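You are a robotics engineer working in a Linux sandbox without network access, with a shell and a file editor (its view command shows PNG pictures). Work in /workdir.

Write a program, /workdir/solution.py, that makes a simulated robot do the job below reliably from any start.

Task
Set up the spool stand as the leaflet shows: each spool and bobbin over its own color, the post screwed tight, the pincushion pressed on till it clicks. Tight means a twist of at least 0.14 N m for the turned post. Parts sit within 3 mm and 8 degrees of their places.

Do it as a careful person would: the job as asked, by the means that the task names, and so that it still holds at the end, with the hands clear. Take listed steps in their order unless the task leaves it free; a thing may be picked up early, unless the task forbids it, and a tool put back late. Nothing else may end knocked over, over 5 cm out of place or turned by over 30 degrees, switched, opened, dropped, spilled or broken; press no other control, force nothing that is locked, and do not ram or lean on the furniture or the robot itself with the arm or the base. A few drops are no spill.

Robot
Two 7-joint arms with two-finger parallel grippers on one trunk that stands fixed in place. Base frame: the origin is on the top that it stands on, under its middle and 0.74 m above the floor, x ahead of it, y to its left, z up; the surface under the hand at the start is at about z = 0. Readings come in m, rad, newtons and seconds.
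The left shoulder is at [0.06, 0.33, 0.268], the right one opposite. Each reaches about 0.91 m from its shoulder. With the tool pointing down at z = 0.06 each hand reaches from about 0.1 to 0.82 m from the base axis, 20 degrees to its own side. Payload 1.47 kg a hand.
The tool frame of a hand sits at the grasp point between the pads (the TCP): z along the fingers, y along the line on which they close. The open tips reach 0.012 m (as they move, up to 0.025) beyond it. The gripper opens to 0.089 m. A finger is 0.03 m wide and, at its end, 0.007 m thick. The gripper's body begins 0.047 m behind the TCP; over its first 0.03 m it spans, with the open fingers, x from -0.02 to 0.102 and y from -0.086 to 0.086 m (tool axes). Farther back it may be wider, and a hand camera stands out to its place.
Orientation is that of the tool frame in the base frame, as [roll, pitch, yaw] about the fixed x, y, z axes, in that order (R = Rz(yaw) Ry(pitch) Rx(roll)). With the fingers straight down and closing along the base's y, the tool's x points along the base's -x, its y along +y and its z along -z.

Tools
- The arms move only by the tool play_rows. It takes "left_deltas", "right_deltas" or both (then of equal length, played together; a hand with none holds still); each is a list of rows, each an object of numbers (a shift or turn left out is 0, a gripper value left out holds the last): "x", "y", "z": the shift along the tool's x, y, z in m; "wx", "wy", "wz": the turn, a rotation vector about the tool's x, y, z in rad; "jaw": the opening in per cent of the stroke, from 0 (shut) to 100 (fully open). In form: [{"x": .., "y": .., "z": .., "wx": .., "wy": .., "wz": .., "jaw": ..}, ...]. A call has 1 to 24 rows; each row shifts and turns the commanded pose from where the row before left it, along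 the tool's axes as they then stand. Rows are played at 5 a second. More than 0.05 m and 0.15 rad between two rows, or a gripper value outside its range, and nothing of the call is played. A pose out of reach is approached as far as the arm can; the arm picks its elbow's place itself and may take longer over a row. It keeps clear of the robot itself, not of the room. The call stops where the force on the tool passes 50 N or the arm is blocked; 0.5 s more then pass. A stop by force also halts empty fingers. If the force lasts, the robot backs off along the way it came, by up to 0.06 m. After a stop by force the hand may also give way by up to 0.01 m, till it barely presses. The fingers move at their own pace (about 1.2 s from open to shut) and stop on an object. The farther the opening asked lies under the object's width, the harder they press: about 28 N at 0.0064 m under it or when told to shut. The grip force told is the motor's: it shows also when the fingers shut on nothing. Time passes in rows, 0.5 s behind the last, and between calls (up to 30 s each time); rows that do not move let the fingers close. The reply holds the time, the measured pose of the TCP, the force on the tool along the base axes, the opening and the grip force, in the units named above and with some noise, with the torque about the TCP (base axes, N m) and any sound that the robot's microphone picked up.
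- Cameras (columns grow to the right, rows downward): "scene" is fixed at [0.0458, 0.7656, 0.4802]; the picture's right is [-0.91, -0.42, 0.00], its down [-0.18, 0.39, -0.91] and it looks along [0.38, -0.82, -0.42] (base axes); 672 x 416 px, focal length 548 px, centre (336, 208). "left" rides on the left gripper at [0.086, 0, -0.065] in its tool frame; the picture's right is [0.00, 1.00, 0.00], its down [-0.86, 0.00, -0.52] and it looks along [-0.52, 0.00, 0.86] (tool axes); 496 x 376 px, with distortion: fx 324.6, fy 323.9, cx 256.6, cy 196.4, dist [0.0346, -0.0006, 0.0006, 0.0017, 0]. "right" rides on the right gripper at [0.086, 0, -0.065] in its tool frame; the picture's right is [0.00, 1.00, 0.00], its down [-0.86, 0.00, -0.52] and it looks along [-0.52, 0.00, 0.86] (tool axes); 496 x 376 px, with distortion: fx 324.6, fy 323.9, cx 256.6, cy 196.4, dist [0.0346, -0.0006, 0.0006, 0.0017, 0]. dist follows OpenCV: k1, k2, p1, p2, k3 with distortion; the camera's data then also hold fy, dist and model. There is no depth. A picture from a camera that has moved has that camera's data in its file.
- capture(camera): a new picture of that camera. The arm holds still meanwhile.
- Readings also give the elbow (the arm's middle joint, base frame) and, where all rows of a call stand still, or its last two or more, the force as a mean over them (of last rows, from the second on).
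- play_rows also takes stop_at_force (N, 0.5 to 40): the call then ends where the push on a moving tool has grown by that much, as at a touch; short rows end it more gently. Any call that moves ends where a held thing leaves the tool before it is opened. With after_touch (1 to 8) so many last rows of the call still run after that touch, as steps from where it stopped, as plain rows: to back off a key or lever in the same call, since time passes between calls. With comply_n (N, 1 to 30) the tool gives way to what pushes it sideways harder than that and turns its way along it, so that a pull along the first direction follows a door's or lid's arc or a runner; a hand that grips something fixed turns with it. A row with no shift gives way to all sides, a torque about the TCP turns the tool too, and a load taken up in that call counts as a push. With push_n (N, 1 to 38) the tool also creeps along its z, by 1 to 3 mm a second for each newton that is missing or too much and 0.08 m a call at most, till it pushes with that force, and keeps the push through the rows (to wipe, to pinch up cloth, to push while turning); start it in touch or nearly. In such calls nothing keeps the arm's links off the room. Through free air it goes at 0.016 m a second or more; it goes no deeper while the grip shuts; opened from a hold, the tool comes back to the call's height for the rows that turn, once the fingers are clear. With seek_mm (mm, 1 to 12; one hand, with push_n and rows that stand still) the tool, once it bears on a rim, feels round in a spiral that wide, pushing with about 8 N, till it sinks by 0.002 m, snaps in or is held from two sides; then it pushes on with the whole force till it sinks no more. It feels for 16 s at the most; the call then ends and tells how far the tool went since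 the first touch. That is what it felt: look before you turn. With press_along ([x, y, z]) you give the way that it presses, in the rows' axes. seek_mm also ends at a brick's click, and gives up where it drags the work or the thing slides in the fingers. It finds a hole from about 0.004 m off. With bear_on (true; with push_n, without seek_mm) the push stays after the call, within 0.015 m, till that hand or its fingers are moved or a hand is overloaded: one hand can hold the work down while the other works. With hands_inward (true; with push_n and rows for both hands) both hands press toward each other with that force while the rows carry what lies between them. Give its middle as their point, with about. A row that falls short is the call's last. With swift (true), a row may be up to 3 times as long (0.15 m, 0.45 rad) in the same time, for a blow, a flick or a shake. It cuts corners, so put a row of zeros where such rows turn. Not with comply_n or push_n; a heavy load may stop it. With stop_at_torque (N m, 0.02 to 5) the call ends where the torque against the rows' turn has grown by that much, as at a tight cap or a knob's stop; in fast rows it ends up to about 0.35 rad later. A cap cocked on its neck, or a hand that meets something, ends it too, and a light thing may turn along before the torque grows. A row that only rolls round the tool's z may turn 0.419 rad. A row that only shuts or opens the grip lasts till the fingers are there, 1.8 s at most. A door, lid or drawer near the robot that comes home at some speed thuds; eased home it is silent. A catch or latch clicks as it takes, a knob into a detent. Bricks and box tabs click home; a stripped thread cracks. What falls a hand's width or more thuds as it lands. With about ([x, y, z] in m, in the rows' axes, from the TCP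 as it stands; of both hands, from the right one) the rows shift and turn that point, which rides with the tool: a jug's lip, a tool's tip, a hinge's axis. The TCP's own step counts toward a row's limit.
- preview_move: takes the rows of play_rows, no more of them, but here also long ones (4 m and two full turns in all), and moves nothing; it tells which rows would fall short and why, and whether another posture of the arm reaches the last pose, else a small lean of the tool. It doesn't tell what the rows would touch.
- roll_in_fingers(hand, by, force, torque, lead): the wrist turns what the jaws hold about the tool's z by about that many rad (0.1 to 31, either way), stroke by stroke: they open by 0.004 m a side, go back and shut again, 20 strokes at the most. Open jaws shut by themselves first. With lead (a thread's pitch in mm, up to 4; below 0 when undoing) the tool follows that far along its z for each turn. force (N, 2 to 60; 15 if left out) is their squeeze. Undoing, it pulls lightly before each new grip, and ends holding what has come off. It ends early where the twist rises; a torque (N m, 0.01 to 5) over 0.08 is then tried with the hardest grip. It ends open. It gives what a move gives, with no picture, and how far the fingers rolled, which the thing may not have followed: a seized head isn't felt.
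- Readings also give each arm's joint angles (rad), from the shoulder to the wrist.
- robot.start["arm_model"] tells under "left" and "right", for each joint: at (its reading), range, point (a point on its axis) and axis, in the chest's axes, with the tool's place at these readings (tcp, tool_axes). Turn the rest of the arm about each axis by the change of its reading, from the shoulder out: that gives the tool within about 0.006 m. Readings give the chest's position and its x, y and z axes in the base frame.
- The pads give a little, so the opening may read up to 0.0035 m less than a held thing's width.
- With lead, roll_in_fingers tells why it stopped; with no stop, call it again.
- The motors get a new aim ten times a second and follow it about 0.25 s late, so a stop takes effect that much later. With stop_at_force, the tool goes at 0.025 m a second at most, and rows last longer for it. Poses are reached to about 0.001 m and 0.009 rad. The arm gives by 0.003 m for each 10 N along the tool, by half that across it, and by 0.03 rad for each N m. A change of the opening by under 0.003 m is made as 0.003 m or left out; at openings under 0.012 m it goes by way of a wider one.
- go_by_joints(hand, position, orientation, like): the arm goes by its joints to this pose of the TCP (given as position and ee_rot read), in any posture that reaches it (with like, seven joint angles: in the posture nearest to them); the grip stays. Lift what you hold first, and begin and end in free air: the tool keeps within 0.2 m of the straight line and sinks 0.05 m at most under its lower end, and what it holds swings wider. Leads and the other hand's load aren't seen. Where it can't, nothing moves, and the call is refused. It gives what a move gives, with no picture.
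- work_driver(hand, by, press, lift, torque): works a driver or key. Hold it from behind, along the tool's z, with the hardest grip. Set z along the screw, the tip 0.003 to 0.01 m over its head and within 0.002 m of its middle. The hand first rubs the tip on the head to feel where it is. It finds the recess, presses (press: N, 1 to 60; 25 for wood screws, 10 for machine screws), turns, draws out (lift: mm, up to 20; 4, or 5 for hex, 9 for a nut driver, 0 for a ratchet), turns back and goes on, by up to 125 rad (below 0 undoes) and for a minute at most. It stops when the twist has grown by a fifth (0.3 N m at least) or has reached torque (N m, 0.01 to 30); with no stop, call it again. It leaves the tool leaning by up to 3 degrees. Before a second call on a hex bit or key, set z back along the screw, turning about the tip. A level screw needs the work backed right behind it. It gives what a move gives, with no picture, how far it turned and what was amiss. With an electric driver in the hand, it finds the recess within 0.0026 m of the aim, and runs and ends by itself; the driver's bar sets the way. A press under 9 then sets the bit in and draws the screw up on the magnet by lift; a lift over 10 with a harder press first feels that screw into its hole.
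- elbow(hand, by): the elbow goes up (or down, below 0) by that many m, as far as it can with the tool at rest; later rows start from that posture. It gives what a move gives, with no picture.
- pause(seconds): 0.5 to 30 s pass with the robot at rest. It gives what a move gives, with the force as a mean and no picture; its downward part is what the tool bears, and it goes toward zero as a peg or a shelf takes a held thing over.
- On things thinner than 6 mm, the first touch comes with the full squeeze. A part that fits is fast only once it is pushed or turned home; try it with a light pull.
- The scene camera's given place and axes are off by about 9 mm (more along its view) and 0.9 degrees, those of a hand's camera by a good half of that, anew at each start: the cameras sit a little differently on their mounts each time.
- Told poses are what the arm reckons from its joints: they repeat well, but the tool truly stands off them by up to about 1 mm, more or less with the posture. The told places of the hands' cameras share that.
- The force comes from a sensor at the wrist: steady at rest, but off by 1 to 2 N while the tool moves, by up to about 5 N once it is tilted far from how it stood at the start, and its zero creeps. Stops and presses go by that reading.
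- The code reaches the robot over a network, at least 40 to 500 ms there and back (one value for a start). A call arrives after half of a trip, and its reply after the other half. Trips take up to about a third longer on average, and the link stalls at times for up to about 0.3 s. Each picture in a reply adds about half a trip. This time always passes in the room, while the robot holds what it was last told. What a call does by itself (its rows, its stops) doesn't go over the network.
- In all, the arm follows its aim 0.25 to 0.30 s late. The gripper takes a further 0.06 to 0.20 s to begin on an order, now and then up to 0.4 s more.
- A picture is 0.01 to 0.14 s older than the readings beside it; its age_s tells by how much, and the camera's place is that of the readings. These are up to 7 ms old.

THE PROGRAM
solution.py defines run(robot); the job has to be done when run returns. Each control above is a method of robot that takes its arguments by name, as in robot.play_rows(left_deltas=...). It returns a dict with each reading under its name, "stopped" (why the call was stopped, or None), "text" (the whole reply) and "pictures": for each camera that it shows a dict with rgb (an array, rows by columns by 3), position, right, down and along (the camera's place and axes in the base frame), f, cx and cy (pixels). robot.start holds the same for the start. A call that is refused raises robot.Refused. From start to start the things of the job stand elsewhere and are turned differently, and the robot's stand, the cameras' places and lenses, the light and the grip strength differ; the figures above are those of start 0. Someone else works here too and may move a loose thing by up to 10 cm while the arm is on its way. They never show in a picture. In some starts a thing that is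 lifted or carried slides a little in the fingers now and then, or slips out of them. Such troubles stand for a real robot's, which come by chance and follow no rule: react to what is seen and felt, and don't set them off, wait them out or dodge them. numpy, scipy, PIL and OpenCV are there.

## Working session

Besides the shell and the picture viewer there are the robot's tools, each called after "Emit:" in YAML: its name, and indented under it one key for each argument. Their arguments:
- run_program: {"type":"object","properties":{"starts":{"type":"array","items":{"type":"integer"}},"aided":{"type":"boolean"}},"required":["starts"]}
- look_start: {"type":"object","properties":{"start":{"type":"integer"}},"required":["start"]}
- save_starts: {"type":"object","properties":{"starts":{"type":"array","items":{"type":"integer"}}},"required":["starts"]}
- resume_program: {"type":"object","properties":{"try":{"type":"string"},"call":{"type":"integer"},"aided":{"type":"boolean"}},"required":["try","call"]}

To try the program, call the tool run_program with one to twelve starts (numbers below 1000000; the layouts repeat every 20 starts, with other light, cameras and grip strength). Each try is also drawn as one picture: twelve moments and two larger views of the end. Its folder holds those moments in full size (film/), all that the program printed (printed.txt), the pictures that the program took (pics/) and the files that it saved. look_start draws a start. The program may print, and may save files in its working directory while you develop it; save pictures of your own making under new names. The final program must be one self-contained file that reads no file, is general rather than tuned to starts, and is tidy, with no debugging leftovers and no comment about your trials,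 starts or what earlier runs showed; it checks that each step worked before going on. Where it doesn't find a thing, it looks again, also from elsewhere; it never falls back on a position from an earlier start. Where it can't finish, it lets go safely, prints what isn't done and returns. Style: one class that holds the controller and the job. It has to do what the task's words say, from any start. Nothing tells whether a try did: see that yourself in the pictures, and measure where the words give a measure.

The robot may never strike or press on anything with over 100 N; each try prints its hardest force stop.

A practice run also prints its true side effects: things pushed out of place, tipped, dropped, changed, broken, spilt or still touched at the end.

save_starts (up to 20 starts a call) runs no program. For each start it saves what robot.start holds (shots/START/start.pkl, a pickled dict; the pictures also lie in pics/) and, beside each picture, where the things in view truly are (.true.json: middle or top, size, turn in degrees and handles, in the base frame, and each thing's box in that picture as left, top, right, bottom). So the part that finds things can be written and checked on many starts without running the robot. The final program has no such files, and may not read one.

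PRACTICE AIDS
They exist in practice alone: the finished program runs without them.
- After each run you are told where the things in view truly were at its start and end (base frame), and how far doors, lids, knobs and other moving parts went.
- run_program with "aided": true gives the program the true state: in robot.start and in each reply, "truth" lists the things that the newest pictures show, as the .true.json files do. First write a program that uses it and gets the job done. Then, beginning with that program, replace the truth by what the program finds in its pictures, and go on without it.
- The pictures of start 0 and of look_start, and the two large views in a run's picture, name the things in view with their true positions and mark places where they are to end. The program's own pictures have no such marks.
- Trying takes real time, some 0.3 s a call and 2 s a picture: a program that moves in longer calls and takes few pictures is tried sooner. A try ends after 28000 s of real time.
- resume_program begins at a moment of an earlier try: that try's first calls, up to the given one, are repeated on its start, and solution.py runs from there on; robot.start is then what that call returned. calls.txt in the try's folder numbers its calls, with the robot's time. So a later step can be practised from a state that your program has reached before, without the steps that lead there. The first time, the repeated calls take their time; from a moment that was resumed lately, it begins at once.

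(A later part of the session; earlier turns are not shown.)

```bash
cd /workdir; sed -n 1,400p src/4_job.py
```

```text
class NoWay(RuntimeError):
    """An arm can't get to a pose."""


class SpoolStand:
    """The controller of the two arms, what it knows of the table, and the job."""

    def __init__(self, robot):
        self.robot, self.state = robot, robot.start
        self.troubles = (RuntimeError, robot.Refused)
        self.arms = {hand: make_arm(robot.start, hand) for hand in HANDS}
        self.aims = {hand: self.pose(hand) for hand in HANDS}
        self.cameras = {hand: make_camera(robot.start["pictures"][hand], *self.pose(hand)) for hand in HANDS}
        self.parking, self.parked, self.clicked, self.attempt = {}, set(), False, None
        self.base, self.leaflet, self.boards, self.load = None, None, [], None
        kinds = [("post", "brown"), *product(("spool", "bobbin"), COLOURS), ("cushion", "red")]
        self.parts = [Record(kind=kind, colour=colour, at=None, axis=UP, last_seen=None, fast=False, done=False,
                             name={"post": "post", "cushion": "pincushion"}.get(kind, f"{colour} {kind}"))
                      for kind, colour in kinds]

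    # ---- The job

    def run(self):
        try:
            self.survey()
            for _ in range(2):
                for kind in KINDS:
                    self.complete([part for part in self.parts if part.kind == kind])
                self.inspect()
                if all(part.done for part in self.parts):
                    break
        except self.troubles as trouble:
            print(f"Stopping: {trouble}")
        finally:
            self.withdraw()
            undone = [part.name for part in self.parts if not part.done]
            print(f"Not done: {', '.join(undone)}." if undone else "The spool stand is set up.")

    def complete(self, parts):
        """Do one step of the leaflet. A part that gives trouble is tried again after the others of its step."""
        for part in parts * ROUNDS:
            if not part.done:
                self.install(part)
        if not all(part.done for part in parts):
            raise RuntimeError("a step couldn't be finished")

    def install(self, part):
        """Bring one part to its seat, turning it upright on the way and starting anew after a mishap."""
        for _ in range(TRIES):
            self.attempt = None
            try:
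                self.move_once(part)
            except self.troubles as trouble:
                print(f"The {part.name}: {trouble}")
                self.recover()
            if part.done:
                print(f"The {part.name} is in place.")
                return

    def move_once(self, part):
        """Pick a part up and bring it as near to its end as one grasp can."""
        views = self.locate(part)
        started = self.is_started(part)
        part.fast = part.fast and started
        if started and (part.fast or part.kind in ("spool", "bobbin")):
            part.done = True
            return
        plan = self.plan(part, (None,) if started else (None, *KINDS[part.kind].rests))
        if plan is None:
            part = self.neighbour(part)
            views = self.locate(part)
            plan = self.plan(part, KINDS[part.kind].rests)
        if plan is None:
            raise RuntimeError("no free grasp was found")
        self.grip(plan.hand, part, plan.grasp, views)
        if started and plan.placing.goal.on_stand:
            self.fasten(plan.hand, part)
            return
        self.glide(plan.hand, self.aims[plan.hand][0] + HOVER * UP)
        (self.mount if plan.placing.goal.on_stand else self.set_down)(plan.hand, part, plan.placing)

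    def neighbour(self, part):
        """The loose part that most likely blocks the way to this one."""
        gaps = [(distance(part_solid(part, 0.0), surface(other)).min(), k) for k, other in enumerate(self.parts)
                if other is not part and other.at is not None and not other.done]
        if not gaps or min(gaps)[0] > 0.04:
            raise RuntimeError("no free grasp was found")
        return self.parts[min(gaps)[1]]

    def grip(self, hand, part, grasp, views):
        """Hover over a part, make sure that it is still there, go down and grip it."""
        self.park(self.other(hand))
        self.attempt = hand, grasp
        self.travel(hand, grasp.at + HOVER * UP, grasp.axes, grasp.joints, grasp.opening)
        view = self.look(hand)
        self.review([view], part)
        views, highest = self.only(part, views + [view]), self.highest_at(part, part.at)
        fit = settle(part, views, fit_outline(part, views, part, resting(part, highest)), highest)
        if (not shows(part, views[-1]) and fit.matched[-1] < 0.38 or has_shifted(part, views[-1])
                or np.linalg.norm(fit.at - part.at) > 0.004):
            raise RuntimeError("it isn't seen where it was")
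        part.at, part.axis = fit.at, fit.axis * np.sign(fit.axis @ part.axis)
        at, axes = tool_poses(grasp.hold.at, grasp.hold.axis, part.at, grasp.side * part.axis,
                              grasp.axes @ across(grasp.hold.axis))
        if column_room(hand_balls(grasp.opening), at[None], axes[None], HOVER, self.solids(hand, part))[0] < -0.002:
            raise RuntimeError("something is in the way of the fingers")
        self.glide(hand, at + (HOVER - 0.01) * UP, axes)
        if self.descend(hand, at, 4.0) > 0.0025:
            raise RuntimeError("the fingers met something")
        self.set_jaws(hand, 0.0)
        if not -0.0045 < self.opening(hand) - grasp.hold.width < 0.003:
            self.set_jaws(hand, grasp.opening)
            raise RuntimeError("the fingers didn't shut on it")
        now, axes = self.pose(hand)
        self.load = Record(hand=hand, part=part, at=(part.at - now) @ axes * [1, 0, 1], axis=grasp.hold.axis,
                           width=grasp.hold.width, taken=Record(at=now, axes=axes, joints=grasp.joints))
        part.last_seen, part.at = part.at, None

    def carry(self, hand, placing):
        """Bring the held part over a goal, and see how it sits in the fingers. Gives the view from there."""
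        self.attempt = hand, placing
        self.travel(hand, placing.at + (placing.goal.rise - placing.drop) * UP, placing.axes, placing.joints)
        return self.check_hold(hand)

    def set_down(self, hand, part, placing):
        """Lower the held part onto a free spot till it touches, and let go."""
        self.carry(hand, placing)
        at, _ = self.line_up(hand, part, placing.goal.at, placing)
        if self.descend(hand, at - 0.005 * UP * (placing.drop == 0), 2.5) > 0.012:
            raise RuntimeError("it touched down too soon")
        self.release(hand)
        self.arms[hand].spent.append(placing)

    def mount(self, hand, part, placing):
        """Bring the held part over its pin, the stud or the tenon, put it on, and check it."""
        view = self.carry(hand, placing)
        for _ in range(3):
            if self.check_base(view):
                at, axes = self.line_up(hand, part, self.seat(part), placing)
                if self.thread_on(hand, part, at, placing.drop):
                    return self.fasten(hand, part)
                self.glide(hand, at + (placing.goal.rise - placing.drop) * UP, axes)
                view = self.check_hold(hand)
                continue
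            self.find_base(hand)
            placing = best_placing(self.arms[hand], part, self.load, self.goals(hand, part, None), self.solids(hand))
            if placing is None:
                break
            view = self.carry(hand, placing)
        raise RuntimeError("it didn't go on")

    def line_up(self, hand, part, goal, placing):
        """Hover so that the part, as it now sits in the fingers, is straight over a goal. Gives the end pose."""
        at, axes = tool_poses(self.load.at, self.load.axis, goal + placing.drop * UP, placing.way,
                              placing.axes @ across(self.load.axis))
        balls = hand_balls(self.opening(hand) + 0.006)
        for extra in [drop for drop in KINDS[part.kind].drops if drop + placing.drop <= KINDS[part.kind].drops[-1]]:
            if column_room(balls, at[None] + extra * UP, axes[None], placing.goal.rise, self.solids(hand))[0] > -0.002:
                placing.drop += extra
                self.glide(hand, at + (placing.goal.rise - placing.drop + extra) * UP, axes)
                return at + extra * UP, axes
        raise RuntimeError("it has slid too far in the fingers")

    def thread_on(self, hand, part, at, drop):
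        """Lower the held part over its pin, feeling for the hole if it lands on the tip. Tells whether it went on."""
        def height():
            return self.pose(hand)[0][2] - at[2]

        def is_past_tip():
            return height() < max(KINDS[part.kind].engaged - drop, 0.003)

        end = at - 0.008 * UP * (drop == 0)
        self.descend(hand, end, 3.0)
        for options in ({}, {"seek_mm": 4}, {"seek_mm": 7}):
            if not is_past_tip():
                self.push(hand, 5, rows=3 if options else 6, **options)
        if is_past_tip() and part.kind in ("spool", "bobbin") and height() > 0.003:
            self.descend(hand, np.append(self.aims[hand][0][:2], end[2]), 8.0)
        met_nothing = height() < -0.007
        return is_past_tip() and not met_nothing

    def fasten(self, hand, part):
        """Screw or press home a part that has been put on, let go of it, and see that it sits."""
        self.clicked = False
        if part.kind == "post":
            self.screw_tight(hand, part)
        if part.kind == "cushion":
            self.press_on(hand)
        self.release(hand)
        part.fast = part.kind != "cushion" or self.clicked
        self.confirm(hand, part)
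        if not part.fast:
            self.press_from_above(hand, part)
            part.fast = self.clicked
            self.confirm(hand, part)
        if not part.fast:
            raise RuntimeError("it didn't click")
        part.done = True

    def screw_tight(self, hand, part):
        """Turn the post down its thread till the twist has risen, and try that twist by a last small turn."""
        self.push(hand, 5, rows=5)
        (now, axes), hold = self.pose(hand), self.load
        self.load, part.at, part.axis = None, self.seat(part), UP
        if abs(hold.at[0]) > 0.001 or angle_between(axes[:, 2], -UP) > 0.025:
            self.set_jaws(hand, 2 * KINDS["post"].radius + 0.008)
            self.glide(hand, np.append((now + axes @ hold.at)[:2], now[2]), pointing_down(np.arctan2(axes[1, 0], axes[0, 0])))
        for _ in range(4):
            self.act(hand, self.robot.roll_in_fingers(hand=hand, by=25, force=20, torque=TRIED_TWIST, lead=1.0))
            if "twist" in (self.state["stopped"] or "") and self.holds_twist(hand):
                return
        raise RuntimeError("it didn't get tight")

    def holds_twist(self, hand):
        """Whether the post stands up to more than the twist that counts as tight."""
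        self.set_jaws(hand, 0.0)
        before = self.twist(hand)
        for step in [0.02] * 6 + [0.05] * 10:
            at, axes = self.aims[hand]
            self.glide(hand, at, axes @ turn(step * UP))
            twist = self.twist(hand) - before
            if twist > TIGHT_TWIST + 0.03:
                break
        self.set_jaws(hand, 2 * KINDS["post"].radius + 0.012)
        return twist > TIGHT_TWIST + 0.01

    def twist(self, hand):
        self.state = self.robot.pause(seconds=1.0)
        return self.state[f"{hand}_torque"][2]

    def press_on(self, hand):
        """Press straight down, harder and harder, till the pincushion clicks."""
        for force in (24, 31, 38):
            if not self.clicked:
                self.push(hand, force, rows=8)

    def press_from_above(self, hand, part):
        """Press the pincushion with the shut fingertips, in case it slid in the grip before it could click."""
        yaws, top = np.arange(12) * np.pi / 6, self.seat(part) + (KINDS[part.kind].half + tip_reach(0.0)) * UP
        if not self.go_to_best(hand, np.tile(top + 0.04 * UP, (12, 1)), np.array([pointing_down(yaw) for yaw in yaws]), 0 * yaws):
            raise RuntimeError("it can't be reached from above")
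        self.set_jaws(hand, 0.0)
        self.descend(hand, top, 3.0)
        self.press_on(hand)
        self.glide(hand, top + HOVER * UP)

    def release(self, hand):
        """Open the jaws as far as there is room, and lift the hand off."""
        at, axes = self.pose(hand)
        if self.load:
            part, width = self.load.part, self.opening(hand)
            things = self.solids(hand)
            wide = next((width + spare for spare in (0.024, 0.014)
                         if column_room(hand_balls(width + spare), at[None] + 0.002 * UP, axes[None], HOVER, things)[0] > 0),
                        width + 0.008)
            part.at, part.axis, self.load = at + axes @ self.load.at, axes @ self.load.axis, None
            self.set_jaws(hand, wide)
        self.glide(hand, self.aims[hand][0] + 0.015 * UP, step=0.005)
        self.glide(hand, self.aims[hand][0] + (HOVER - 0.015) * UP)

    def confirm(self, hand, part):
        """See whether a part sits on its seat, from where the hand is and, in doubt, from two more sides."""
        views = []
        for _ in range(3):
            views.append(self.look_at([hand], self.seat(part), views, elevation=0.85)
                         if views else self.look(hand))
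            self.check_base(views[-1])
            if self.sits(part, views):
                part.at, part.axis = self.seat(part), UP
                return
        raise RuntimeError("it isn't on its seat")

    def sits(self, part, views):
        """Whether these views show a part on its seat. A single one tells its height only roughly."""
        seat = Record(at=self.seat(part), axis=UP)
        fit = fit_outline(part, self.only(part, views), seat,
                          lambda at, axis: np.append((at - seat.at)[:2] / 0.0002, axis[:2] / 0.005))
        off = fit.at - seat.at
        return (fit.merit > 0.35 and fit.share > 0 and np.linalg.norm(off[:2]) < 0.003
                and -0.006 < off[2] < (0.003 if len(views) > 1 else 0.0045))

    def inspect(self):
        """Look the whole stand over from three sides."""
        hands, views = self.hands_for(self.base.at), []
        for _ in range(3):
            views.append(self.look_at(hands, self.base.at + 0.07 * UP, views, 0.26, 0.8))
            self.check_base(views[-1])
        for part in self.parts:
            part.done = part.done and self.sits(part, views)

    def recover(self):
        """After a mishap: note the pose that failed, and put down what is still held."""
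        if self.attempt:
            self.arms[self.attempt[0]].spent.append(self.attempt[1])
        for put_down in (self.put_aside, self.put_back, self.put_aside, self.put_below):
            try:
                if self.load:
                    put_down(self.load.hand, self.load.part)
            except self.troubles as trouble:
                print(f"While putting it down: {trouble}")
        if self.load:
            raise RuntimeError(f"the {self.load.part.name} can't be put down")

    def put_aside(self, hand, part):
        """Put the held part down on a free spot."""
        with suppress(NoWay):
            self.glide(hand, self.aims[hand][0] + 0.03 * UP)
        for rest in KINDS[part.kind].rests:
            placing = best_placing(self.arms[hand], part, self.load, self.goals(hand, part, rest), self.solids(hand))
            if placing:
                return self.set_down(hand, part, placing)

    def put_back(self, hand, part):
        """Put the held part down where it was taken from."""
        taken = self.load.taken
        self.travel(hand, taken.at + HOVER * UP, taken.axes, taken.joints)
        if self.descend(hand, taken.at - 0.002 * UP, 2.5) < 0.015:
            self.release(hand)

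    def put_below(self, hand, part):
        """Lower the held part where it is, and let go only if it has touched down."""
        self.descend(hand, self.aims[hand][0] * [1, 1, 0], 3.0)
        if self.state["stopped"]:
            self.release(hand)

    def withdraw(self):
        """Let go of everything and bring both hands clear of the work."""
        for step in (self.recover, *(lambda hand=hand: self.park(hand) for hand in HANDS)):
            try:
                step()
            except self.troubles as trouble:
                print(f"While withdrawing: {trouble}")

    # ---- Planning

    def seat(self, part):
        return seat_on(self.base, part)

    def is_started(self, part):
        """Whether a part has been put on its pin, the stud or the tenon."""
        off, upright = part.at - self.seat(part), abs(part.axis[2]) if KINDS[part.kind].reversible else part.axis[2]
        return np.linalg.norm(off[:2]) < 0.004 and abs(off[2]) < min(KINDS[part.kind].engaged, 0.007) and upright > 0.98

    def goals(self, hand, part, rest):
        """A part's seat if `rest` is None, else free spots for it to rest on at that tilt in degrees."""
        shape = KINDS[part.kind]
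        if rest is None:
            tip = {"post": STUD_TOP, "cushion": KINDS["post"].seat + KINDS["post"].half}.get(part.kind, PIN_TOP)
            return [Record(at=self.seat(part), tilt=0.0, rise=tip + 0.02 - shape.seat + shape.half, on_stand=True)]
        tilt, foot = np.radians(rest), max(shape.radius, shape.half) if rest else shape.r[2] + 0.003
        return [Record(at=spot + hang(part.kind, [0, 0, np.cos(tilt)]) * UP, tilt=tilt, rise=0.05, on_stand=False)
                for spot in self.free_spots(hand, part, foot)]

    def free_spots(self, hand, part, foot):
        """A few level spots with room all round, near the part and the base."""
        spots = grid_points(np.arange(0.2, 0.5, 0.012), np.arange(-0.42, 0.42, 0.012), (0.0,))
        level = np.ones(len(spots), bool)
        for board in self.boards:
            off_edge = distance(solid(board.at, (*np.divide(board.size, 2), 1.0), turn(board.yaw * UP)), spots)
            level &= np.abs(off_edge) > foot + 0.008
            spots[off_edge < 0, 2] = BOARD_TOP
        loose = [thing for thing in self.solids(hand, part) if thing.margin > FLOOR_ROOM]
        room = np.min([distance(thing, spots + 0.025 * UP) for thing in loose]
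                      + [np.linalg.norm(spots - self.base.at, axis=1) - BASE_RADIUS], axis=0) - foot
        from_shoulder = np.linalg.norm((spots - self.arms[hand].points[0])[:, :2], axis=1)
        here = part.last_seen if part.at is None else part.at
        cost = (np.linalg.norm(spots - here, axis=1) + 0.5 * np.linalg.norm(spots - self.base.at, axis=1)
                + 5 * np.maximum(0.06 - room, 0) + 4 * np.maximum(0.3 - from_shoulder, 0)
                + 2 * np.maximum(0.13 - distance(self.leaflet_solid(), spots), 0))
        cost[~level | (room < 0.025)] = np.inf
        chosen = []
        while len(chosen) < 4 and np.isfinite(cost.min()):
            chosen.append(spots[cost.argmin()])
            cost[np.linalg.norm(spots - chosen[-1], axis=1) < 0.06] = np.inf
        return chosen

    def plan(self, part, rests):
        """The best hand, grasp and placing for one of these ends, counting what is left to do there; or None."""
        tilt = np.degrees(angle_between(part.axis, UP))
        tilt = min(tilt, 180 - tilt) if KINDS[part.kind].reversible else tilt
        plans = []
        for rest in rests:
            left = 0.0 if rest is None else 2.0 + 3.0 * (rest > 45) + 8.0 * (tilt - rest * (rest > 45) < 20)
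            for hand in HANDS:
                if all(plan.cost > left for plan in plans):
                    plans += self.plans_for(hand, part, self.goals(hand, part, rest), left + 0.4 * (hand in self.parked))
        return min(plans, key=lambda plan: plan.cost, default=None)

    def plans_for(self, hand, part, goals, cost):
        """This hand's good grasps, each with its placing at one of these goals and its cost on top of `cost`."""
        arm, things, placings, plans = self.arms[hand], self.solids(hand, part), {}, []
        straight = bool(goals) and goals[0].on_stand and part.kind in ("post", "cushion")
        if not goals or straight and part.axis[2] < 0.98:
            return []
        shape, tilt = KINDS[part.kind], goals[0].tilt
        choices = [rate_holds(part, shape.straight_grip if straight else shape.grip, tilt, straight)]
        if tilt > 1.5 and abs(part.axis[2]) < 0.5 and part.kind != "cushion":
            choices.append(end_holds(part) if shape.reversible else rate_holds(part, shape.middle_grip, tilt))
        for holds, (spare, risk) in product(choices, ((0.013, 0.0), (0.007, 0.8))):
            if any(plan.cost < cost + risk + 1.5 for plan in plans):
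```

```bash
cd /workdir; sed -n 400,800p src/4_job.py
```

```text
            if any(plan.cost < cost + risk + 1.5 for plan in plans):
                continue
            placings.clear()
            for grasp in grasp_options(arm, part, holds, spare, things):
                key = (*grasp.hold.at, *grasp.hold.axis)
                if key not in placings and len(placings) < (6 if any(placings.values()) else 25):
                    placings[key] = best_placing(arm, part, grasp.hold, goals, things)
                if placings.get(key):
                    plans.append(Record(hand=hand, grasp=grasp, placing=placings[key],
                                        cost=cost + risk + grasp.cost + placings[key].cost))
        return plans

    def leaflet_solid(self):
        axes = leaflet_axes(self.leaflet)
        half = np.array([0.1, LEAFLET_WIDTH / 2, LEAFLET_LENGTH / 2])
        return solid(self.leaflet.at + axes @ (half * [1, 0, 1]), half, axes, 0.008)

    def solids(self, hand, but=None):
        """All that this hand has to keep clear of where it works, the other arm being parked."""
        other = self.other(hand)
        return self.surroundings(but) + arm_solids(self.arms[other], self.parking.get(other, self.joints(other)), 0.03)

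    def surroundings(self, but=None):
        """The room and the things on the table, as solids. What isn't known yet is taken to fill the table."""
        things = [solid((0, 0, -1), (2, 2, 1), margin=FLOOR_ROOM), *ROOM_AND_MAST]
        if self.base is None or self.leaflet is None:
            return things + [solid((0.5, 0, 0), (0.35, 0.6, 0.13), margin=FLOOR_ROOM)]
        things.append(self.leaflet_solid())
        things += [solid(board.at, (*np.divide(board.size, 2) + 0.001, BOARD_TOP), turn(board.yaw * UP), FLOOR_ROOM)
                   for board in self.boards]
        things.append(solid(self.base.at, (BASE_RADIUS + 0.001, PAD_TOP), margin=FLOOR_ROOM))
        things.append(solid(self.base.at, (0.003, STUD_TOP), margin=0.002))
        things += [solid(pad * [1, 1, 0], (0.0022, PIN_TOP), margin=0.003) for pad in pad_places(self.base)]
        return things + [part_solid(part, FLOOR_ROOM if part.done and part.kind == "spool" else 0.002)
                         for part in self.parts if part is not but and part.at is not None]

    def highest_at(self, part, place):
        """How high the underside of a part may lie at this place."""
        if np.linalg.norm((place - self.base.at)[:2]) > BASE_RADIUS + 0.01:
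            return BOARD_TOP
        return KINDS[part.kind].seat - KINDS[part.kind].half + 0.012

    def hands_for(self, place):
        """Both hands, first the one on this place's side of the base."""
        return HANDS if place[1] > self.base.at[1] else HANDS[::-1]

    @staticmethod
    def other(hand):
        return HANDS[1 - HANDS.index(hand)]

    # ---- Seeing

    def survey(self):
        """Look the table over with both hands, calibrate their cameras on the base, and find all things."""
        views = {}
        for hand, side in zip(HANDS, (1, -1)):
            self.park(self.other(hand))
            pictures = []
            for x, y, yaw, elevation in ((0.28, 0.16, 90, 60), (0.39, 0.14, 180, 56), (0.29, 0.33, 270, 62)):
                yaws = side * np.radians(yaw + np.array([0, -15, 15, -30, 30, -50, 50]))
                self.go_to_view(hand, np.array([x, side * y - 0.03, 0]), 0.41, yaws, np.full(7, np.radians(elevation)),
                                np.arange(7.0))
                pictures.append(self.robot.capture(camera=hand)["pictures"][hand])
            self.cameras[hand].white = white_of(pictures)
            views[hand] = [make_view(picture, self.cameras[hand], self.opening(hand)) for picture in pictures]
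        everything = views["left"] + views["right"]
        self.boards, self.leaflet = find_furniture(everything)
        self.base = self.likeliest_base(everything)
        if self.base is None:
            self.find_base("right")
        for hand in reversed(HANDS):
            self.calibrate(hand, views[hand])
        self.boards, self.leaflet = find_furniture(everything)
        sightings = filter(None, (self.likeliest_base([view]) for view in everything))
        pads = [pad for base in sightings for pad in pad_rims(base, 0.001)]
        everything = [without(view, pads) for view in everything]
        for part in sorted(self.parts, key=lambda part: -KINDS[part.kind].radius * KINDS[part.kind].half):
            self.search(part, everything)

    def likeliest_base(self, views):
        seen = [base for base in (spot_base(without(view, [leaflet_face(self.leaflet)])) for view in views) if base]
        return max(seen, key=lambda base: sum(np.linalg.norm(base.at - other.at) < 0.03 for other in seen), default=None)

    def find_base(self, hand):
        """Look for the base from farther off: round its last place, then across the table."""
        places = [np.array([0.32, y, 0.0]) for y in (-0.05, 0.15, -0.25)]
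        views = []
        for place in ([] if self.base is None else [self.base.at] * 2) + places:
            with suppress(NoWay):
                views = [self.look_at([hand], place, views, 0.33, 1.1)]
                if self.base is None:
                    self.base = self.likeliest_base(views)
                    if self.base:
                        return
                elif self.track_base(views[0], Record(**{**vars(self.base), "at": place}), 0.14).sure:
                    return
        raise RuntimeError("the base wasn't found")

    def check_base(self, view):
        """Update the base's place from a view. Tells False if the view shows that it is no longer there."""
        fit = self.track_base(view, self.base, 0.0)
        if fit.seen > 0.15 and fit.matched < 0.75:
            fit = self.track_base(view, self.base, 0.015, fit.matched)
        return fit.seen < 0.2 or fit.matched > 0.4

    def track_base(self, view, guess, spread, to_beat=0.0):
        """Fit the base to a view, within `spread` of a guess, and take its place over if the fit is sure."""
        seated = [part for part in self.parts if part.done]
        loose = [surface(part) for part in self.parts if part.at is not None and not part.done]
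        view = without(view, loose + self.held_outline())
        if spread:
            guess = match_base(without(view, [leaflet_face(self.leaflet)]), guess, seated, spread)
        for _ in range(2):
            guess = fit_base(without(view, [surface(part, seat_on(guess, part), UP) for part in seated]), guess)
        guess.sure = guess.seen > 0.18 and guess.matched > max(0.55, to_beat)
        if guess.sure:
            self.base = guess
            for part in seated:
                part.at = self.seat(part)
        guess.matched = max(guess.matched, to_beat)
        return guess

    def calibrate(self, hand, far_views):
        """Find how this hand's camera truly sits, from views of the base all over its picture."""
        camera, views = self.cameras[hand], []
        shots = ((0.2, 1.1, (0.06, -0.02)), (0.22, 0.8, (-0.07, -0.02)), (0.17, 1.4, (0, -0.01)),
                 (0.24, 1.0, (0.09, -0.05)), (0.2, 1.2, (-0.06, -0.02)))
        for _ in range(2):
            for reach, elevation, aside in shots:
                views.append(self.look_at([hand], self.base.at + PAD_TOP * UP, views[-4:], reach, elevation, aside))
                self.base = self.likeliest_base(views[-1:]) or self.base
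            self.base, good = calibrate(far_views + views, camera)
            for view in far_views + views:
                place_view(view, camera)
            if good:
                return
        raise RuntimeError(f"the {hand} camera couldn't be calibrated")

    def held_outline(self):
        if not self.load:
            return []
        at, axes = self.pose(self.load.hand)
        return [surface(self.load.part, at + axes @ self.load.at, axes @ self.load.axis)]

    def only(self, part, views):
        """These views with all else hidden that could be taken for this part or could cover it."""
        things = [(surface(other), other.colour) for other in self.parts if other is not part and other.at is not None]
        things += [(pad, colour) for pad, colour in zip(pad_rims(self.base, 0.001), COLOURS)]
        if part.at is None:
            hidden = [points for points, _ in things] + [leaflet_face(self.leaflet)] + self.held_outline()
            return [without(view, hidden) for view in views]
        alike = [points for points, colour in things if colour == part.colour] + [leaflet_face(self.leaflet)]
        return [without(without(view, alike, [surface(part)]),
                        [points for points, _ in things if in_front(points, part, view)] + self.held_outline())
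                for view in views]

    def search(self, part, views):
        """Look for a part anywhere in these views."""
        part.at = None
        fit = search_part(part, self.only(part, views), lambda place: self.highest_at(part, place))
        if fit and fit.merit > 0.4:
            part.at, part.axis, part.last_seen = fit.at, fit.axis, fit.at

    def review(self, views, but):
        """Notice in these views whether any other loose part has been moved, and where to."""
        for part in self.parts:
            if part is not but and not part.done and part.at is not None:
                if not all(shows(part, view) for view in self.only(part, views)):
                    self.search(part, views)

    def locate(self, part):
        """Measure a part closely, searching the table outward from where it was if it isn't there. Gives the views."""
        start = (self.base.at if part.last_seen is None else part.last_seen) * [1, 1, 0]
        places = sorted([start, *grid_points((0.15, 0.33, 0.5), (-0.42, -0.15, 0.12, 0.38), (0.0,))],
                        key=lambda place: np.linalg.norm(place - start))
        for place in [None, *places]:
            with suppress(NoWay):
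                if place is not None:
                    self.look_round(place, part)
                for _ in range(2):
                    views = None if part.at is None else self.measure(part)
                    if views:
                        return views
            part.at = None
        raise RuntimeError("it wasn't found")

    def look_round(self, place, part):
        """Search the table round a place for a part, from two sides."""
        views = []
        for _ in range(2):
            views.append(self.look_at(self.hands_for(place), place, views, 0.34, 1.0))
        self.review(views, part)
        self.search(part, views)

    def measure(self, part):
        """Take close views of a part and fit its pose to them. Gives the views, or None if it isn't there."""
        hands, views = self.hands_for(part.at), []
        for count in (2, 3):
            while len(views) < count:
                views.append(self.look_at(hands, part.at, views, part=part))
            if not self.check_base(views[-1]) and not self.check_base(views[-2]):
                self.find_base(hands[0])
            self.review(views, part)
            fit = measure_part(part, self.only(part, views), part.at, self.highest_at(part, part.at))
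            if fit.merit > 0.45 and fit.share > 0.1 and np.sum((fit.seen > 0.4) & (fit.matched > 0.35)) >= 2:
                part.at, part.axis, part.last_seen = fit.at, fit.axis, fit.at
                return views
            if fit.share < 0.1:
                break
        self.search(part, views[-2:])
        return None

    def check_hold(self, hand):
        """Look where the held part now sits between the pads. Gives that view."""
        view = self.look(hand)
        if not is_end_hold(self.load.axis):
            fit = fit_held(self.load.part, view, self.load)
            if fit.merit > 0.2:
                self.load.at, self.load.axis = fit.at, fit.axis
            else:
                self.set_jaws(hand, 0.0)
        return view

    def look(self, hand):
        picture = self.robot.capture(camera=hand)["pictures"][hand]
        return make_view(picture, self.cameras[hand], self.opening(hand))

    def look_at(self, hands, target, earlier, reach=0.19, elevation=0.95, aside=(0, 0), part=None):
        """View a place with the first of these hands that can, from an easy side unlike those of earlier views."""
        yaws, elevations = grid_points(np.arange(24) * np.pi / 12, elevation + np.array([0, 0.2, 0.45]), (0,)).T[:2]
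        cost = 3 * (elevations - elevation)
        for view in earlier:
            cost += 3 * np.maximum(1.6 - np.abs(np.angle(np.exp(1j * (yaws - view.yaw)))), 0) ** 2
        if part:
            ways = np.cos(elevations)[:, None] * heading(yaws) + np.sin(elevations)[:, None] * UP
            sight = np.pad(target + ways[:, None] * np.arange(0.02, 0.15, 0.01)[:, None], ((0, 0), (0, 0), (0, 1)))
            others = [part_solid(other, 0.0) for other in self.parts if other is not part and other.at is not None]
            cost += 150 * (0.03 - clearance(others, sight))
        for hand in hands:
            if self.go_to_view(hand, target, reach, yaws, elevations, cost, aside):
                return self.look(hand)
        raise NoWay("no place to look from can be reached")

    def go_to_view(self, hand, target, reach, yaws, elevations, cost, aside=(0, 0)):
        """Go to the best of these viewpoints, farther off if need be. Tells whether one would do."""
        self.park(self.other(hand))
        return any(self.go_to_best(hand, *viewpoints(self.cameras[hand], target, reach + farther, yaws, elevations, aside), cost)
                   for farther in (0.0, 0.05, 0.11))

    # ---- Moving

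    def pose(self, hand):
        return (np.array(self.state[f"{hand}_position"]),
                Rotation.from_euler("xyz", self.state[f"{hand}_ee_rot"]).as_matrix())

    def joints(self, hand):
        return np.array(self.state[f"{hand}_joint angles"])

    def opening(self, hand):
        return self.state[f"{hand}_grip_width"]

    def balls(self, hand, opening=None):
        """The hand and what it holds, at the present opening and at the given one."""
        balls = [hand_balls(width) for width in {self.opening(hand), opening} - {None}]
        if self.load and self.load.hand == hand:
            balls.append(held_balls(self.load.part, self.load))
        return np.vstack(balls)

    def travel_solids(self, hand):
        """The surroundings, the other arm as it stands, and a slab as high as a loose part that may have been moved."""
        other = self.other(hand)
        return self.surroundings() + arm_solids(self.arms[other], self.joints(other), 0.0) + [solid((0, 0, 0), (2, 2, 0.055))]

    def park(self, hand):
        if hand not in self.parked:
            yaws = np.arange(12) * np.pi / 6
            places = np.tile([0.33, 0.46 if hand == "left" else -0.5, 0.36], (len(yaws), 1))
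            if not self.go_to_best(hand, places, np.array([pointing_down(yaw) for yaw in yaws]), 0 * yaws):
                raise RuntimeError(f"the {hand} arm can't be put out of the way")
            self.parking[hand] = self.joints(hand)
            self.parked.add(hand)

    def go_to_best(self, hand, places, axes, cost):
        """Go, with open jaws unless they hold something, to the best of these poses. Tells whether one would do."""
        opening = None if self.load and self.load.hand == hand else STROKE
        joints, effort = postures(self.arms[hand], places, axes, self.balls(hand, opening), self.travel_solids(hand),
                                  TRAVEL_ROOM)
        cost = cost + effort + 0.15 * np.abs(joints - self.joints(hand)).max(axis=1)
        for best in np.argsort(cost)[:min(3, np.isfinite(cost).sum())]:
            try:
                self.travel(hand, places[best], axes[best], joints[best], opening)
                return True
            except NoWay:
                continue
        return False

    def travel(self, hand, at, axes, joints, opening=None):
        """Go to a pose in this posture: up, across by the joints, and down again as far as needed."""
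        way = find_way(self.arms[hand], self.joints(hand), joints, self.balls(hand, opening), self.travel_solids(hand))
        if way is None:
            raise NoWay("there is no free way for the arm")
        self.parked.discard(hand)
        lift, stations = way
        if lift:
            self.glide(hand, self.aims[hand][0] + lift * UP)
        if opening and abs(opening - self.opening(hand)) > 0.002:
            self.set_jaws(hand, opening)
        for posture in stations:
            self.swing(hand, posture)
        if np.linalg.norm(self.aims[hand][0] - at) > 0.002:
            self.glide(hand, at, axes)

    def swing(self, hand, posture):
        """Turn all joints evenly to a posture. Where the robot won't, lead the tool along the same way."""
        start = self.joints(hand)
        steps = np.linspace(0, 1, 2 + int(np.abs(posture - start).sum() / 0.08))[1:, None]
        places, frames, _, _ = forward(self.arms[hand], start + steps * (posture - start))
        try:
            self.act(hand, self.robot.go_by_joints(hand=hand, position=places[-1].tolist(), like=posture.tolist(),
                                                   orientation=Rotation.from_matrix(frames[-1]).as_euler("xyz").tolist()))
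        except self.robot.Refused:
            return self.follow(hand, places, frames)
        if self.state["stopped"]:
            raise RuntimeError(f"the arm was stopped on its way: {self.state['stopped']}")
        self.aims[hand] = places[-1], frames[-1]

    def glide(self, hand, at, axes=None, step=0.02, **options):
        """Move the tool in a straight line."""
        start, start_axes = self.aims[hand]
        twist = np.zeros(3) if axes is None else Rotation.from_matrix(start_axes.T @ axes).as_rotvec()
        count = int(max(1, np.ceil(np.linalg.norm(at - start) / step), np.ceil(np.linalg.norm(twist) / 0.08)))
        steps = np.arange(1, count + 1)[:, None] / count
        self.follow(hand, start + steps * (at - start), start_axes @ turn(steps * twist), **options)

    def follow(self, hand, places, frames, **options):
        """Move the tool through these poses, one to a row. With options, a stop ends the move; else it is a mishap."""
        poses = [self.aims[hand], *zip(places, frames)]
        for first in range(0, len(places), MOST_ROWS):
            stretch = poses[first:first + MOST_ROWS + 1]
            self.play(hand, rows_through(stretch), **options)
            if self.state["stopped"] and options:
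                return
            if self.state["stopped"]:
                raise RuntimeError(f"the arm was stopped: {self.state['stopped']}")
            if "out of reach" in self.state["text"] or pose_gap(self.pose(hand), stretch[-1]) > 0.012:
                self.retrace(hand, poses[:first + len(stretch)])
                raise NoWay("the arm fell short")
        if np.linalg.norm(self.pose(hand)[0] - places[-1]) < 0.002:
            self.aims[hand] = poses[-1]

    def retrace(self, hand, poses):
        """Go back to the first of these poses, from the one that the tool got to."""
        reached = np.argmin([pose_gap(self.pose(hand), pose) for pose in poses])
        back = [self.pose(hand), *poses[reached::-1]]
        for first in range(0, len(back) - 1, MOST_ROWS):
            self.play(hand, rows_through(back[first:first + MOST_ROWS + 1]))
            if self.state["stopped"]:
                return

    def push(self, hand, force, rows, **options):
        """Press straight down with this force for so many rows, then take back what the arm gave under it."""
        down = -self.aims[hand][1][2]
        self.play(hand, [{}] * rows, push_n=force, press_along=down.tolist(), **options)
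        if not self.state["stopped"]:
            ease = GIVE_PER_NEWTON * np.clip(self.state[f"{hand}_contact_force"][2], 0, force + 3)
            self.play(hand, [dict(zip("xyz", (-ease * down).tolist()))])

    def descend(self, hand, at, force):
        """Go gently to a place below, till something is touched. Gives the height that is left."""
        axes = self.aims[hand][1]
        for _ in range(3):
            before = self.pose(hand)[0][2]
            self.glide(hand, at, axes, step=0.002, stop_at_force=force)
            left = self.pose(hand)[0][2] - at[2]
            if not self.state["stopped"] or left < 0.005 or before - self.pose(hand)[0][2] < 0.003:
                break
        return left

    def set_jaws(self, hand, opening):
        aim = self.aims[hand]
        self.play(hand, [{"jaw": float(np.clip(100 * opening / STROKE, 0, 100))}])
        self.aims[hand] = self.aims[hand] if self.state["stopped"] else aim

    def play(self, hand, rows, **options):
        self.act(hand, self.robot.play_rows(**{f"{hand}_deltas": rows}, **options))

    def act(self, hand, reply):
        """Take in the reply to a move, and make sure that what was held is still there."""
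        self.state = reply
        self.aims[hand] = self.pose(hand)
        self.clicked = self.clicked or "snap" in reply["text"] or "click" in reply["text"]
        if self.load and self.opening(self.load.hand) < 0.006:
            self.load.part.last_seen, self.load = self.pose(self.load.hand)[0] * [1, 1, 0], None
            raise RuntimeError("it has slipped out of the fingers")


def run(robot):
    SpoolStand(robot).run()
```

```bash
cd /workdir; cat dev/hooks.py; cat dev/tw.py; ls runs | tail -30; python dev/tw.py 'runs/015*'
```

```text
# ======== DEV HOOKS ========
import pickle, time, traceback, functools
np.set_printoptions(suppress=True, linewidth=200)
LOG = open('log.txt', 'w'); TRUE = {}; TAPE = []; DEPTH = [0]; CTL = []
def log(*a): print(' ' * DEPTH[0] + ' '.join(str(x) for x in a), file=LOG, flush=True)
def mm(v): return np.round(np.asarray(v, float) * 1e3, 1)
def tname(p): return {'post': 'turned post', 'cushion': 'tomato pincushion', 'spool': p.colour + ' quilting spool', 'bobbin': p.name}[p.kind]
def tilt_of(p, a): return np.degrees(np.arccos(np.clip(abs(a[2]) if KINDS[p.kind].reversible else a[2], -1, 1)))
def versus(p, at, axis):
    t = TRUE.get(tname(p))
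    s = f'{p.name} at {mm(at)} tilt {tilt_of(p, axis):.0f} az {np.degrees(np.arctan2(axis[1], axis[0])):.0f}'
    return s + (f" | ERR {mm(at - t['centre'])} true tilt {t['tilt']} (#{t['n']})" if t else '')
class Proxy:
    def __init__(s, r):
        s.r, s.start, s.Refused, s.n = r, r.start, r.Refused, 0; s.note(r.start)
    def note(s, rep):
        for t in rep.get('truth') or []:
            o = TRUE.get(t['name'])
            if o and np.linalg.norm(np.subtract(o['centre'], t['centre'])) > 0.003 and not (CTL and CTL[0].load and tname(CTL[0].load.part) == t['name']):
                log(f"** {t['name']} moved {o['centre']} (#{o['n']}) -> {t['centre']} tilt {t['tilt']}")
            TRUE[t['name']] = {**t, 'n': s.n}
    def __getattr__(s, name):
        def call(**k):
            s.n += 1
            try: rep = getattr(s.r, name)(**k)
            except s.Refused as e:
                log(f'#{s.n} {name} REFUSED {e}', k); raise
            h = k.get('hand') or k.get('camera') or ('left' if 'left_deltas' in k else 'right' if 'right_deltas' in k else None)
            if name == 'capture': log(f'#{s.n} capture {h}'); s.note(rep)
            elif h:
                rows = k.get(h + '_deltas', []); o = {a: (np.round(b, 2).tolist() if a == 'press_along' else b) for a, b in k.items() if a not in (h + '_deltas', 'hand', 'position', 'orientation', 'like')}
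                extra = [l for l in rep['text'].split('\n') if any(w in l for w in ('heard', 'rolled', 'went since', 'short'))]
                log(f"#{s.n} t{rep['time']:.0f} {name[:4]} {h[0]} {len(rows) or ''} {o or ''} p{mm(rep[h + '_position'])} w{rep[h + '_grip_width'] * 1e3:.1f} F{np.round(rep[h + '_contact_force'], 1)} q{np.round(rep[h + '_joint angles'], 2)}", rep['stopped'] or '', extra or '',
                    'POSTURE OFF' if 'like' in k and np.abs(np.subtract(k['like'], rep[h + '_joint angles'])).max() > 0.2 else '')
            else: log(f"#{s.n} {name} torque", rep['left_torque'], rep['right_torque'])
            return rep
        return call
def wrap(name, after=None):
    f = getattr(SpoolStand, name)
    @functools.wraps(f)
    def g(self, *a, **k):
        log('>', name, *[getattr(x, 'name', x) for x in a if isinstance(x, str) or hasattr(x, 'name')]); DEPTH[0] += 1; t = time.process_time()
        try:
            r = f(self, *a, **k)
            if after: after(self, r, *a, **k)
            return r
        except Exception as e:
            if not getattr(e, 'told', 0): log('!!', name, repr(e)); e.told = 1
            raise
        finally:
            DEPTH[0] -= 1
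    setattr(SpoolStand, name, g)
def a_plan(s, p, part, rests):
    ac = lambda x: np.degrees(np.arccos(np.clip(x, -1, 1)))
    log('NONE' if p is None else p.hand + ' cost %.1f+%.1f lean %2.0f->%2.0f open %.0f hold %s %s drop %.0f %s' % (p.grasp.cost, p.placing.cost, ac(-p.grasp.axes[2, 2]), ac(-p.placing.axes[2, 2]), p.grasp.opening * 1e3, mm(p.grasp.hold.at), np.round(p.grasp.hold.axis, 2), p.placing.drop * 1e3, 'seat' if p.placing.goal.on_stand else 'rest %s %.0f' % (mm(p.placing.goal.at), np.degrees(p.placing.goal.tilt))))
def a_part(s, r, *a):
    p = next(x for x in a if hasattr(x, 'kind')); log(versus(p, p.at, p.axis) if p.at is not None else f'{p.name} NOT FOUND')
def a_hold(s, r, *a):
    if s.load:
        at, ax = s.pose(s.load.hand); log('held', mm(s.load.at), np.round(s.load.axis, 3), versus(s.load.part, at + ax @ s.load.at, ax @ s.load.axis))
def a_base(s, r, *a):
    t = TRUE.get('spool stand base'); log('base', r, mm(s.base.at), '%.2f' % np.degrees(s.base.yaw), t and mm(s.base.at - t['centre'])[:2], *(np.round(s.cameras[x].error * 1e3, 1) for x in a if isinstance(x, str)))
def a_survey(s, r):
    for b, n in zip(s.boards + [s.leaflet], ('quilting thread board', 'pincushion board', 'spool stand leaflet')):
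        t = TRUE.get(n); log(n, mm(b.at), '%.0f %.2f' % (np.degrees(b.yaw), b.score), t and (t['centre'], t['yaw']))
for n, f in dict(survey=a_survey, install=None, plan=a_plan, grip=a_hold, set_down=None, mount=None, thread_on=None, screw_tight=None, press_on=None, press_from_above=None, release=None, confirm=None,
                 inspect=None, recover=None, withdraw=None, calibrate=a_base, check_base=a_base, find_base=a_base, search=a_part, measure=a_part, check_hold=a_hold, sits=lambda s, r, *a: log(r), holds_twist=lambda s, r, *a: log(r)).items():
    if hasattr(SpoolStand, n): wrap(n, f)
def spy(name, fmt):
    f = globals()[name]
    def g(*a, **k):
        r = f(*a, **k)
        if sys._getframe(1).f_locals.get('self') is not None or name == 'settle' and sys._getframe(2).f_code.co_name == 'measure': log(name, fmt(r))
        return r
    globals()[name] = g
import sys
FIT = lambda r: r and f'{mm(r.at)} {np.round(r.axis, 2)} merit {r.merit:.2f} share {r.share:.2f} seen {np.round(r.seen, 2)} matched {np.round(r.matched, 2)}'
for n in ('fit_outline', 'measure_part', 'fit_held', 'search_part'): spy(n, FIT)
spy('fit_base', lambda r: f'{mm(r.at)} seen {r.seen:.2f} matched {r.matched:.2f}')
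def run(robot):
    try:
        CTL.append(SpoolStand(Proxy(robot))); CTL[0].run()
    except Exception:
        traceback.print_exc(file=sys.stdout); log(traceback.format_exc())
    log('cpu %.0f' % time.process_time())
import sys,glob,re
import numpy as np
for r in sorted(glob.glob(sys.argv[1])):
    L=open(r+'/log.txt').read().split('\n'); tw=[]
    for i,l in enumerate(L):
        if '> holds_twist' in l:
            k=2 if 'left' in l else 5; v=[]
            for m in L[i+1:]:
                if 'pause torque' in m: v.append(float(re.findall(r'-?\d+\.?\d*(?:e-?\d+)?',m.split('torque')[1])[k]))
                if m.strip() in('True','False'): break
            tw.append([round(x-v[0],2) for x in v[1:]])
    F=[(np.linalg.norm(np.array(m.group(2).split(),float)),m.group(1)) for m in (re.search(r'#(\d+) .* F\[([^\]]*)\]',l) for l in L if 'push_n\': 2' not in l and 'push_n\': 3' not in l) if m]
    print(r[5:],'twist',tw,'heard',[(re.search(r'#(\d+)',l).group(1),re.search(r"heard: ([^']*)",l).group(1)) for l in L if 'heard' in l],'maxF %.0f #%s'%max(F),'refused',sum('REFUSED' in l for l in L),'short',sum('out of reach' in l or 'fell short' in l for l in L),L[-2])
013_start58
013_start59
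013_start61
013_start63
013_start64
013_start66
014_start100
014_start101
014_start102
014_start103
014_start104
014_start105
014_start106
014_start107
014_start108
014_start109
014_start110
014_start111
015_start112
015_start113
015_start114
015_start115
015_start116
015_start117
015_start118
015_start119
015_start134
015_start135
015_start137
015_start138
015_start112 twist [[0.2]] heard [('283', 'snap')] maxF 5 #85 refused 1 short 0 cpu 113
015_start113 twist [[0.19]] heard [('302', 'snap')] maxF 7 #80 refused 1 short 0 cpu 103
015_start114 twist [[0.13, 0.17, 0.18]] heard [('281', 'snap')] maxF 4 #87 refused 0 short 0 cpu 111
015_start115 twist [[0.17, 0.14, 0.16, 0.21]] heard [('324', 'snap')] maxF 6 #107 refused 0 short 0 cpu 107
015_start116 twist [[0.23]] heard [('335', 'snap')] maxF 5 #230 refused 0 short 0 cpu 132
015_start117 twist [[0.24]] heard [('350', 'snap')] maxF 8 #351 refused 1 short 0 cpu 115
015_start118 twist [[0.25]] heard [('359', 'snap')] maxF 8 #175 refused 0 short 0 cpu 132
015_start119 twist [[0.14, 0.16, 0.15, 0.15, 0.17, 0.18]] heard [('338', 'snap')] maxF 6 #89 refused 0 short 0 cpu 108
015_start134 twist [[0.18]] heard [('304', 'snap')] maxF 6 #111 refused 0 short 0 cpu 108
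015_start135 twist [[0.18]] heard [('182', 'thud'), ('368', 'snap')] maxF 5 #182 refused 0 short 0 cpu 127
015_start137 twist [[0.18]] heard [('345', 'snap')] maxF 7 #346 refused 1 short 0 cpu 112
015_start138 twist [[0.26]] heard [('371', 'snap')] maxF 6 #218 refused 0 short 0 cpu 134
```

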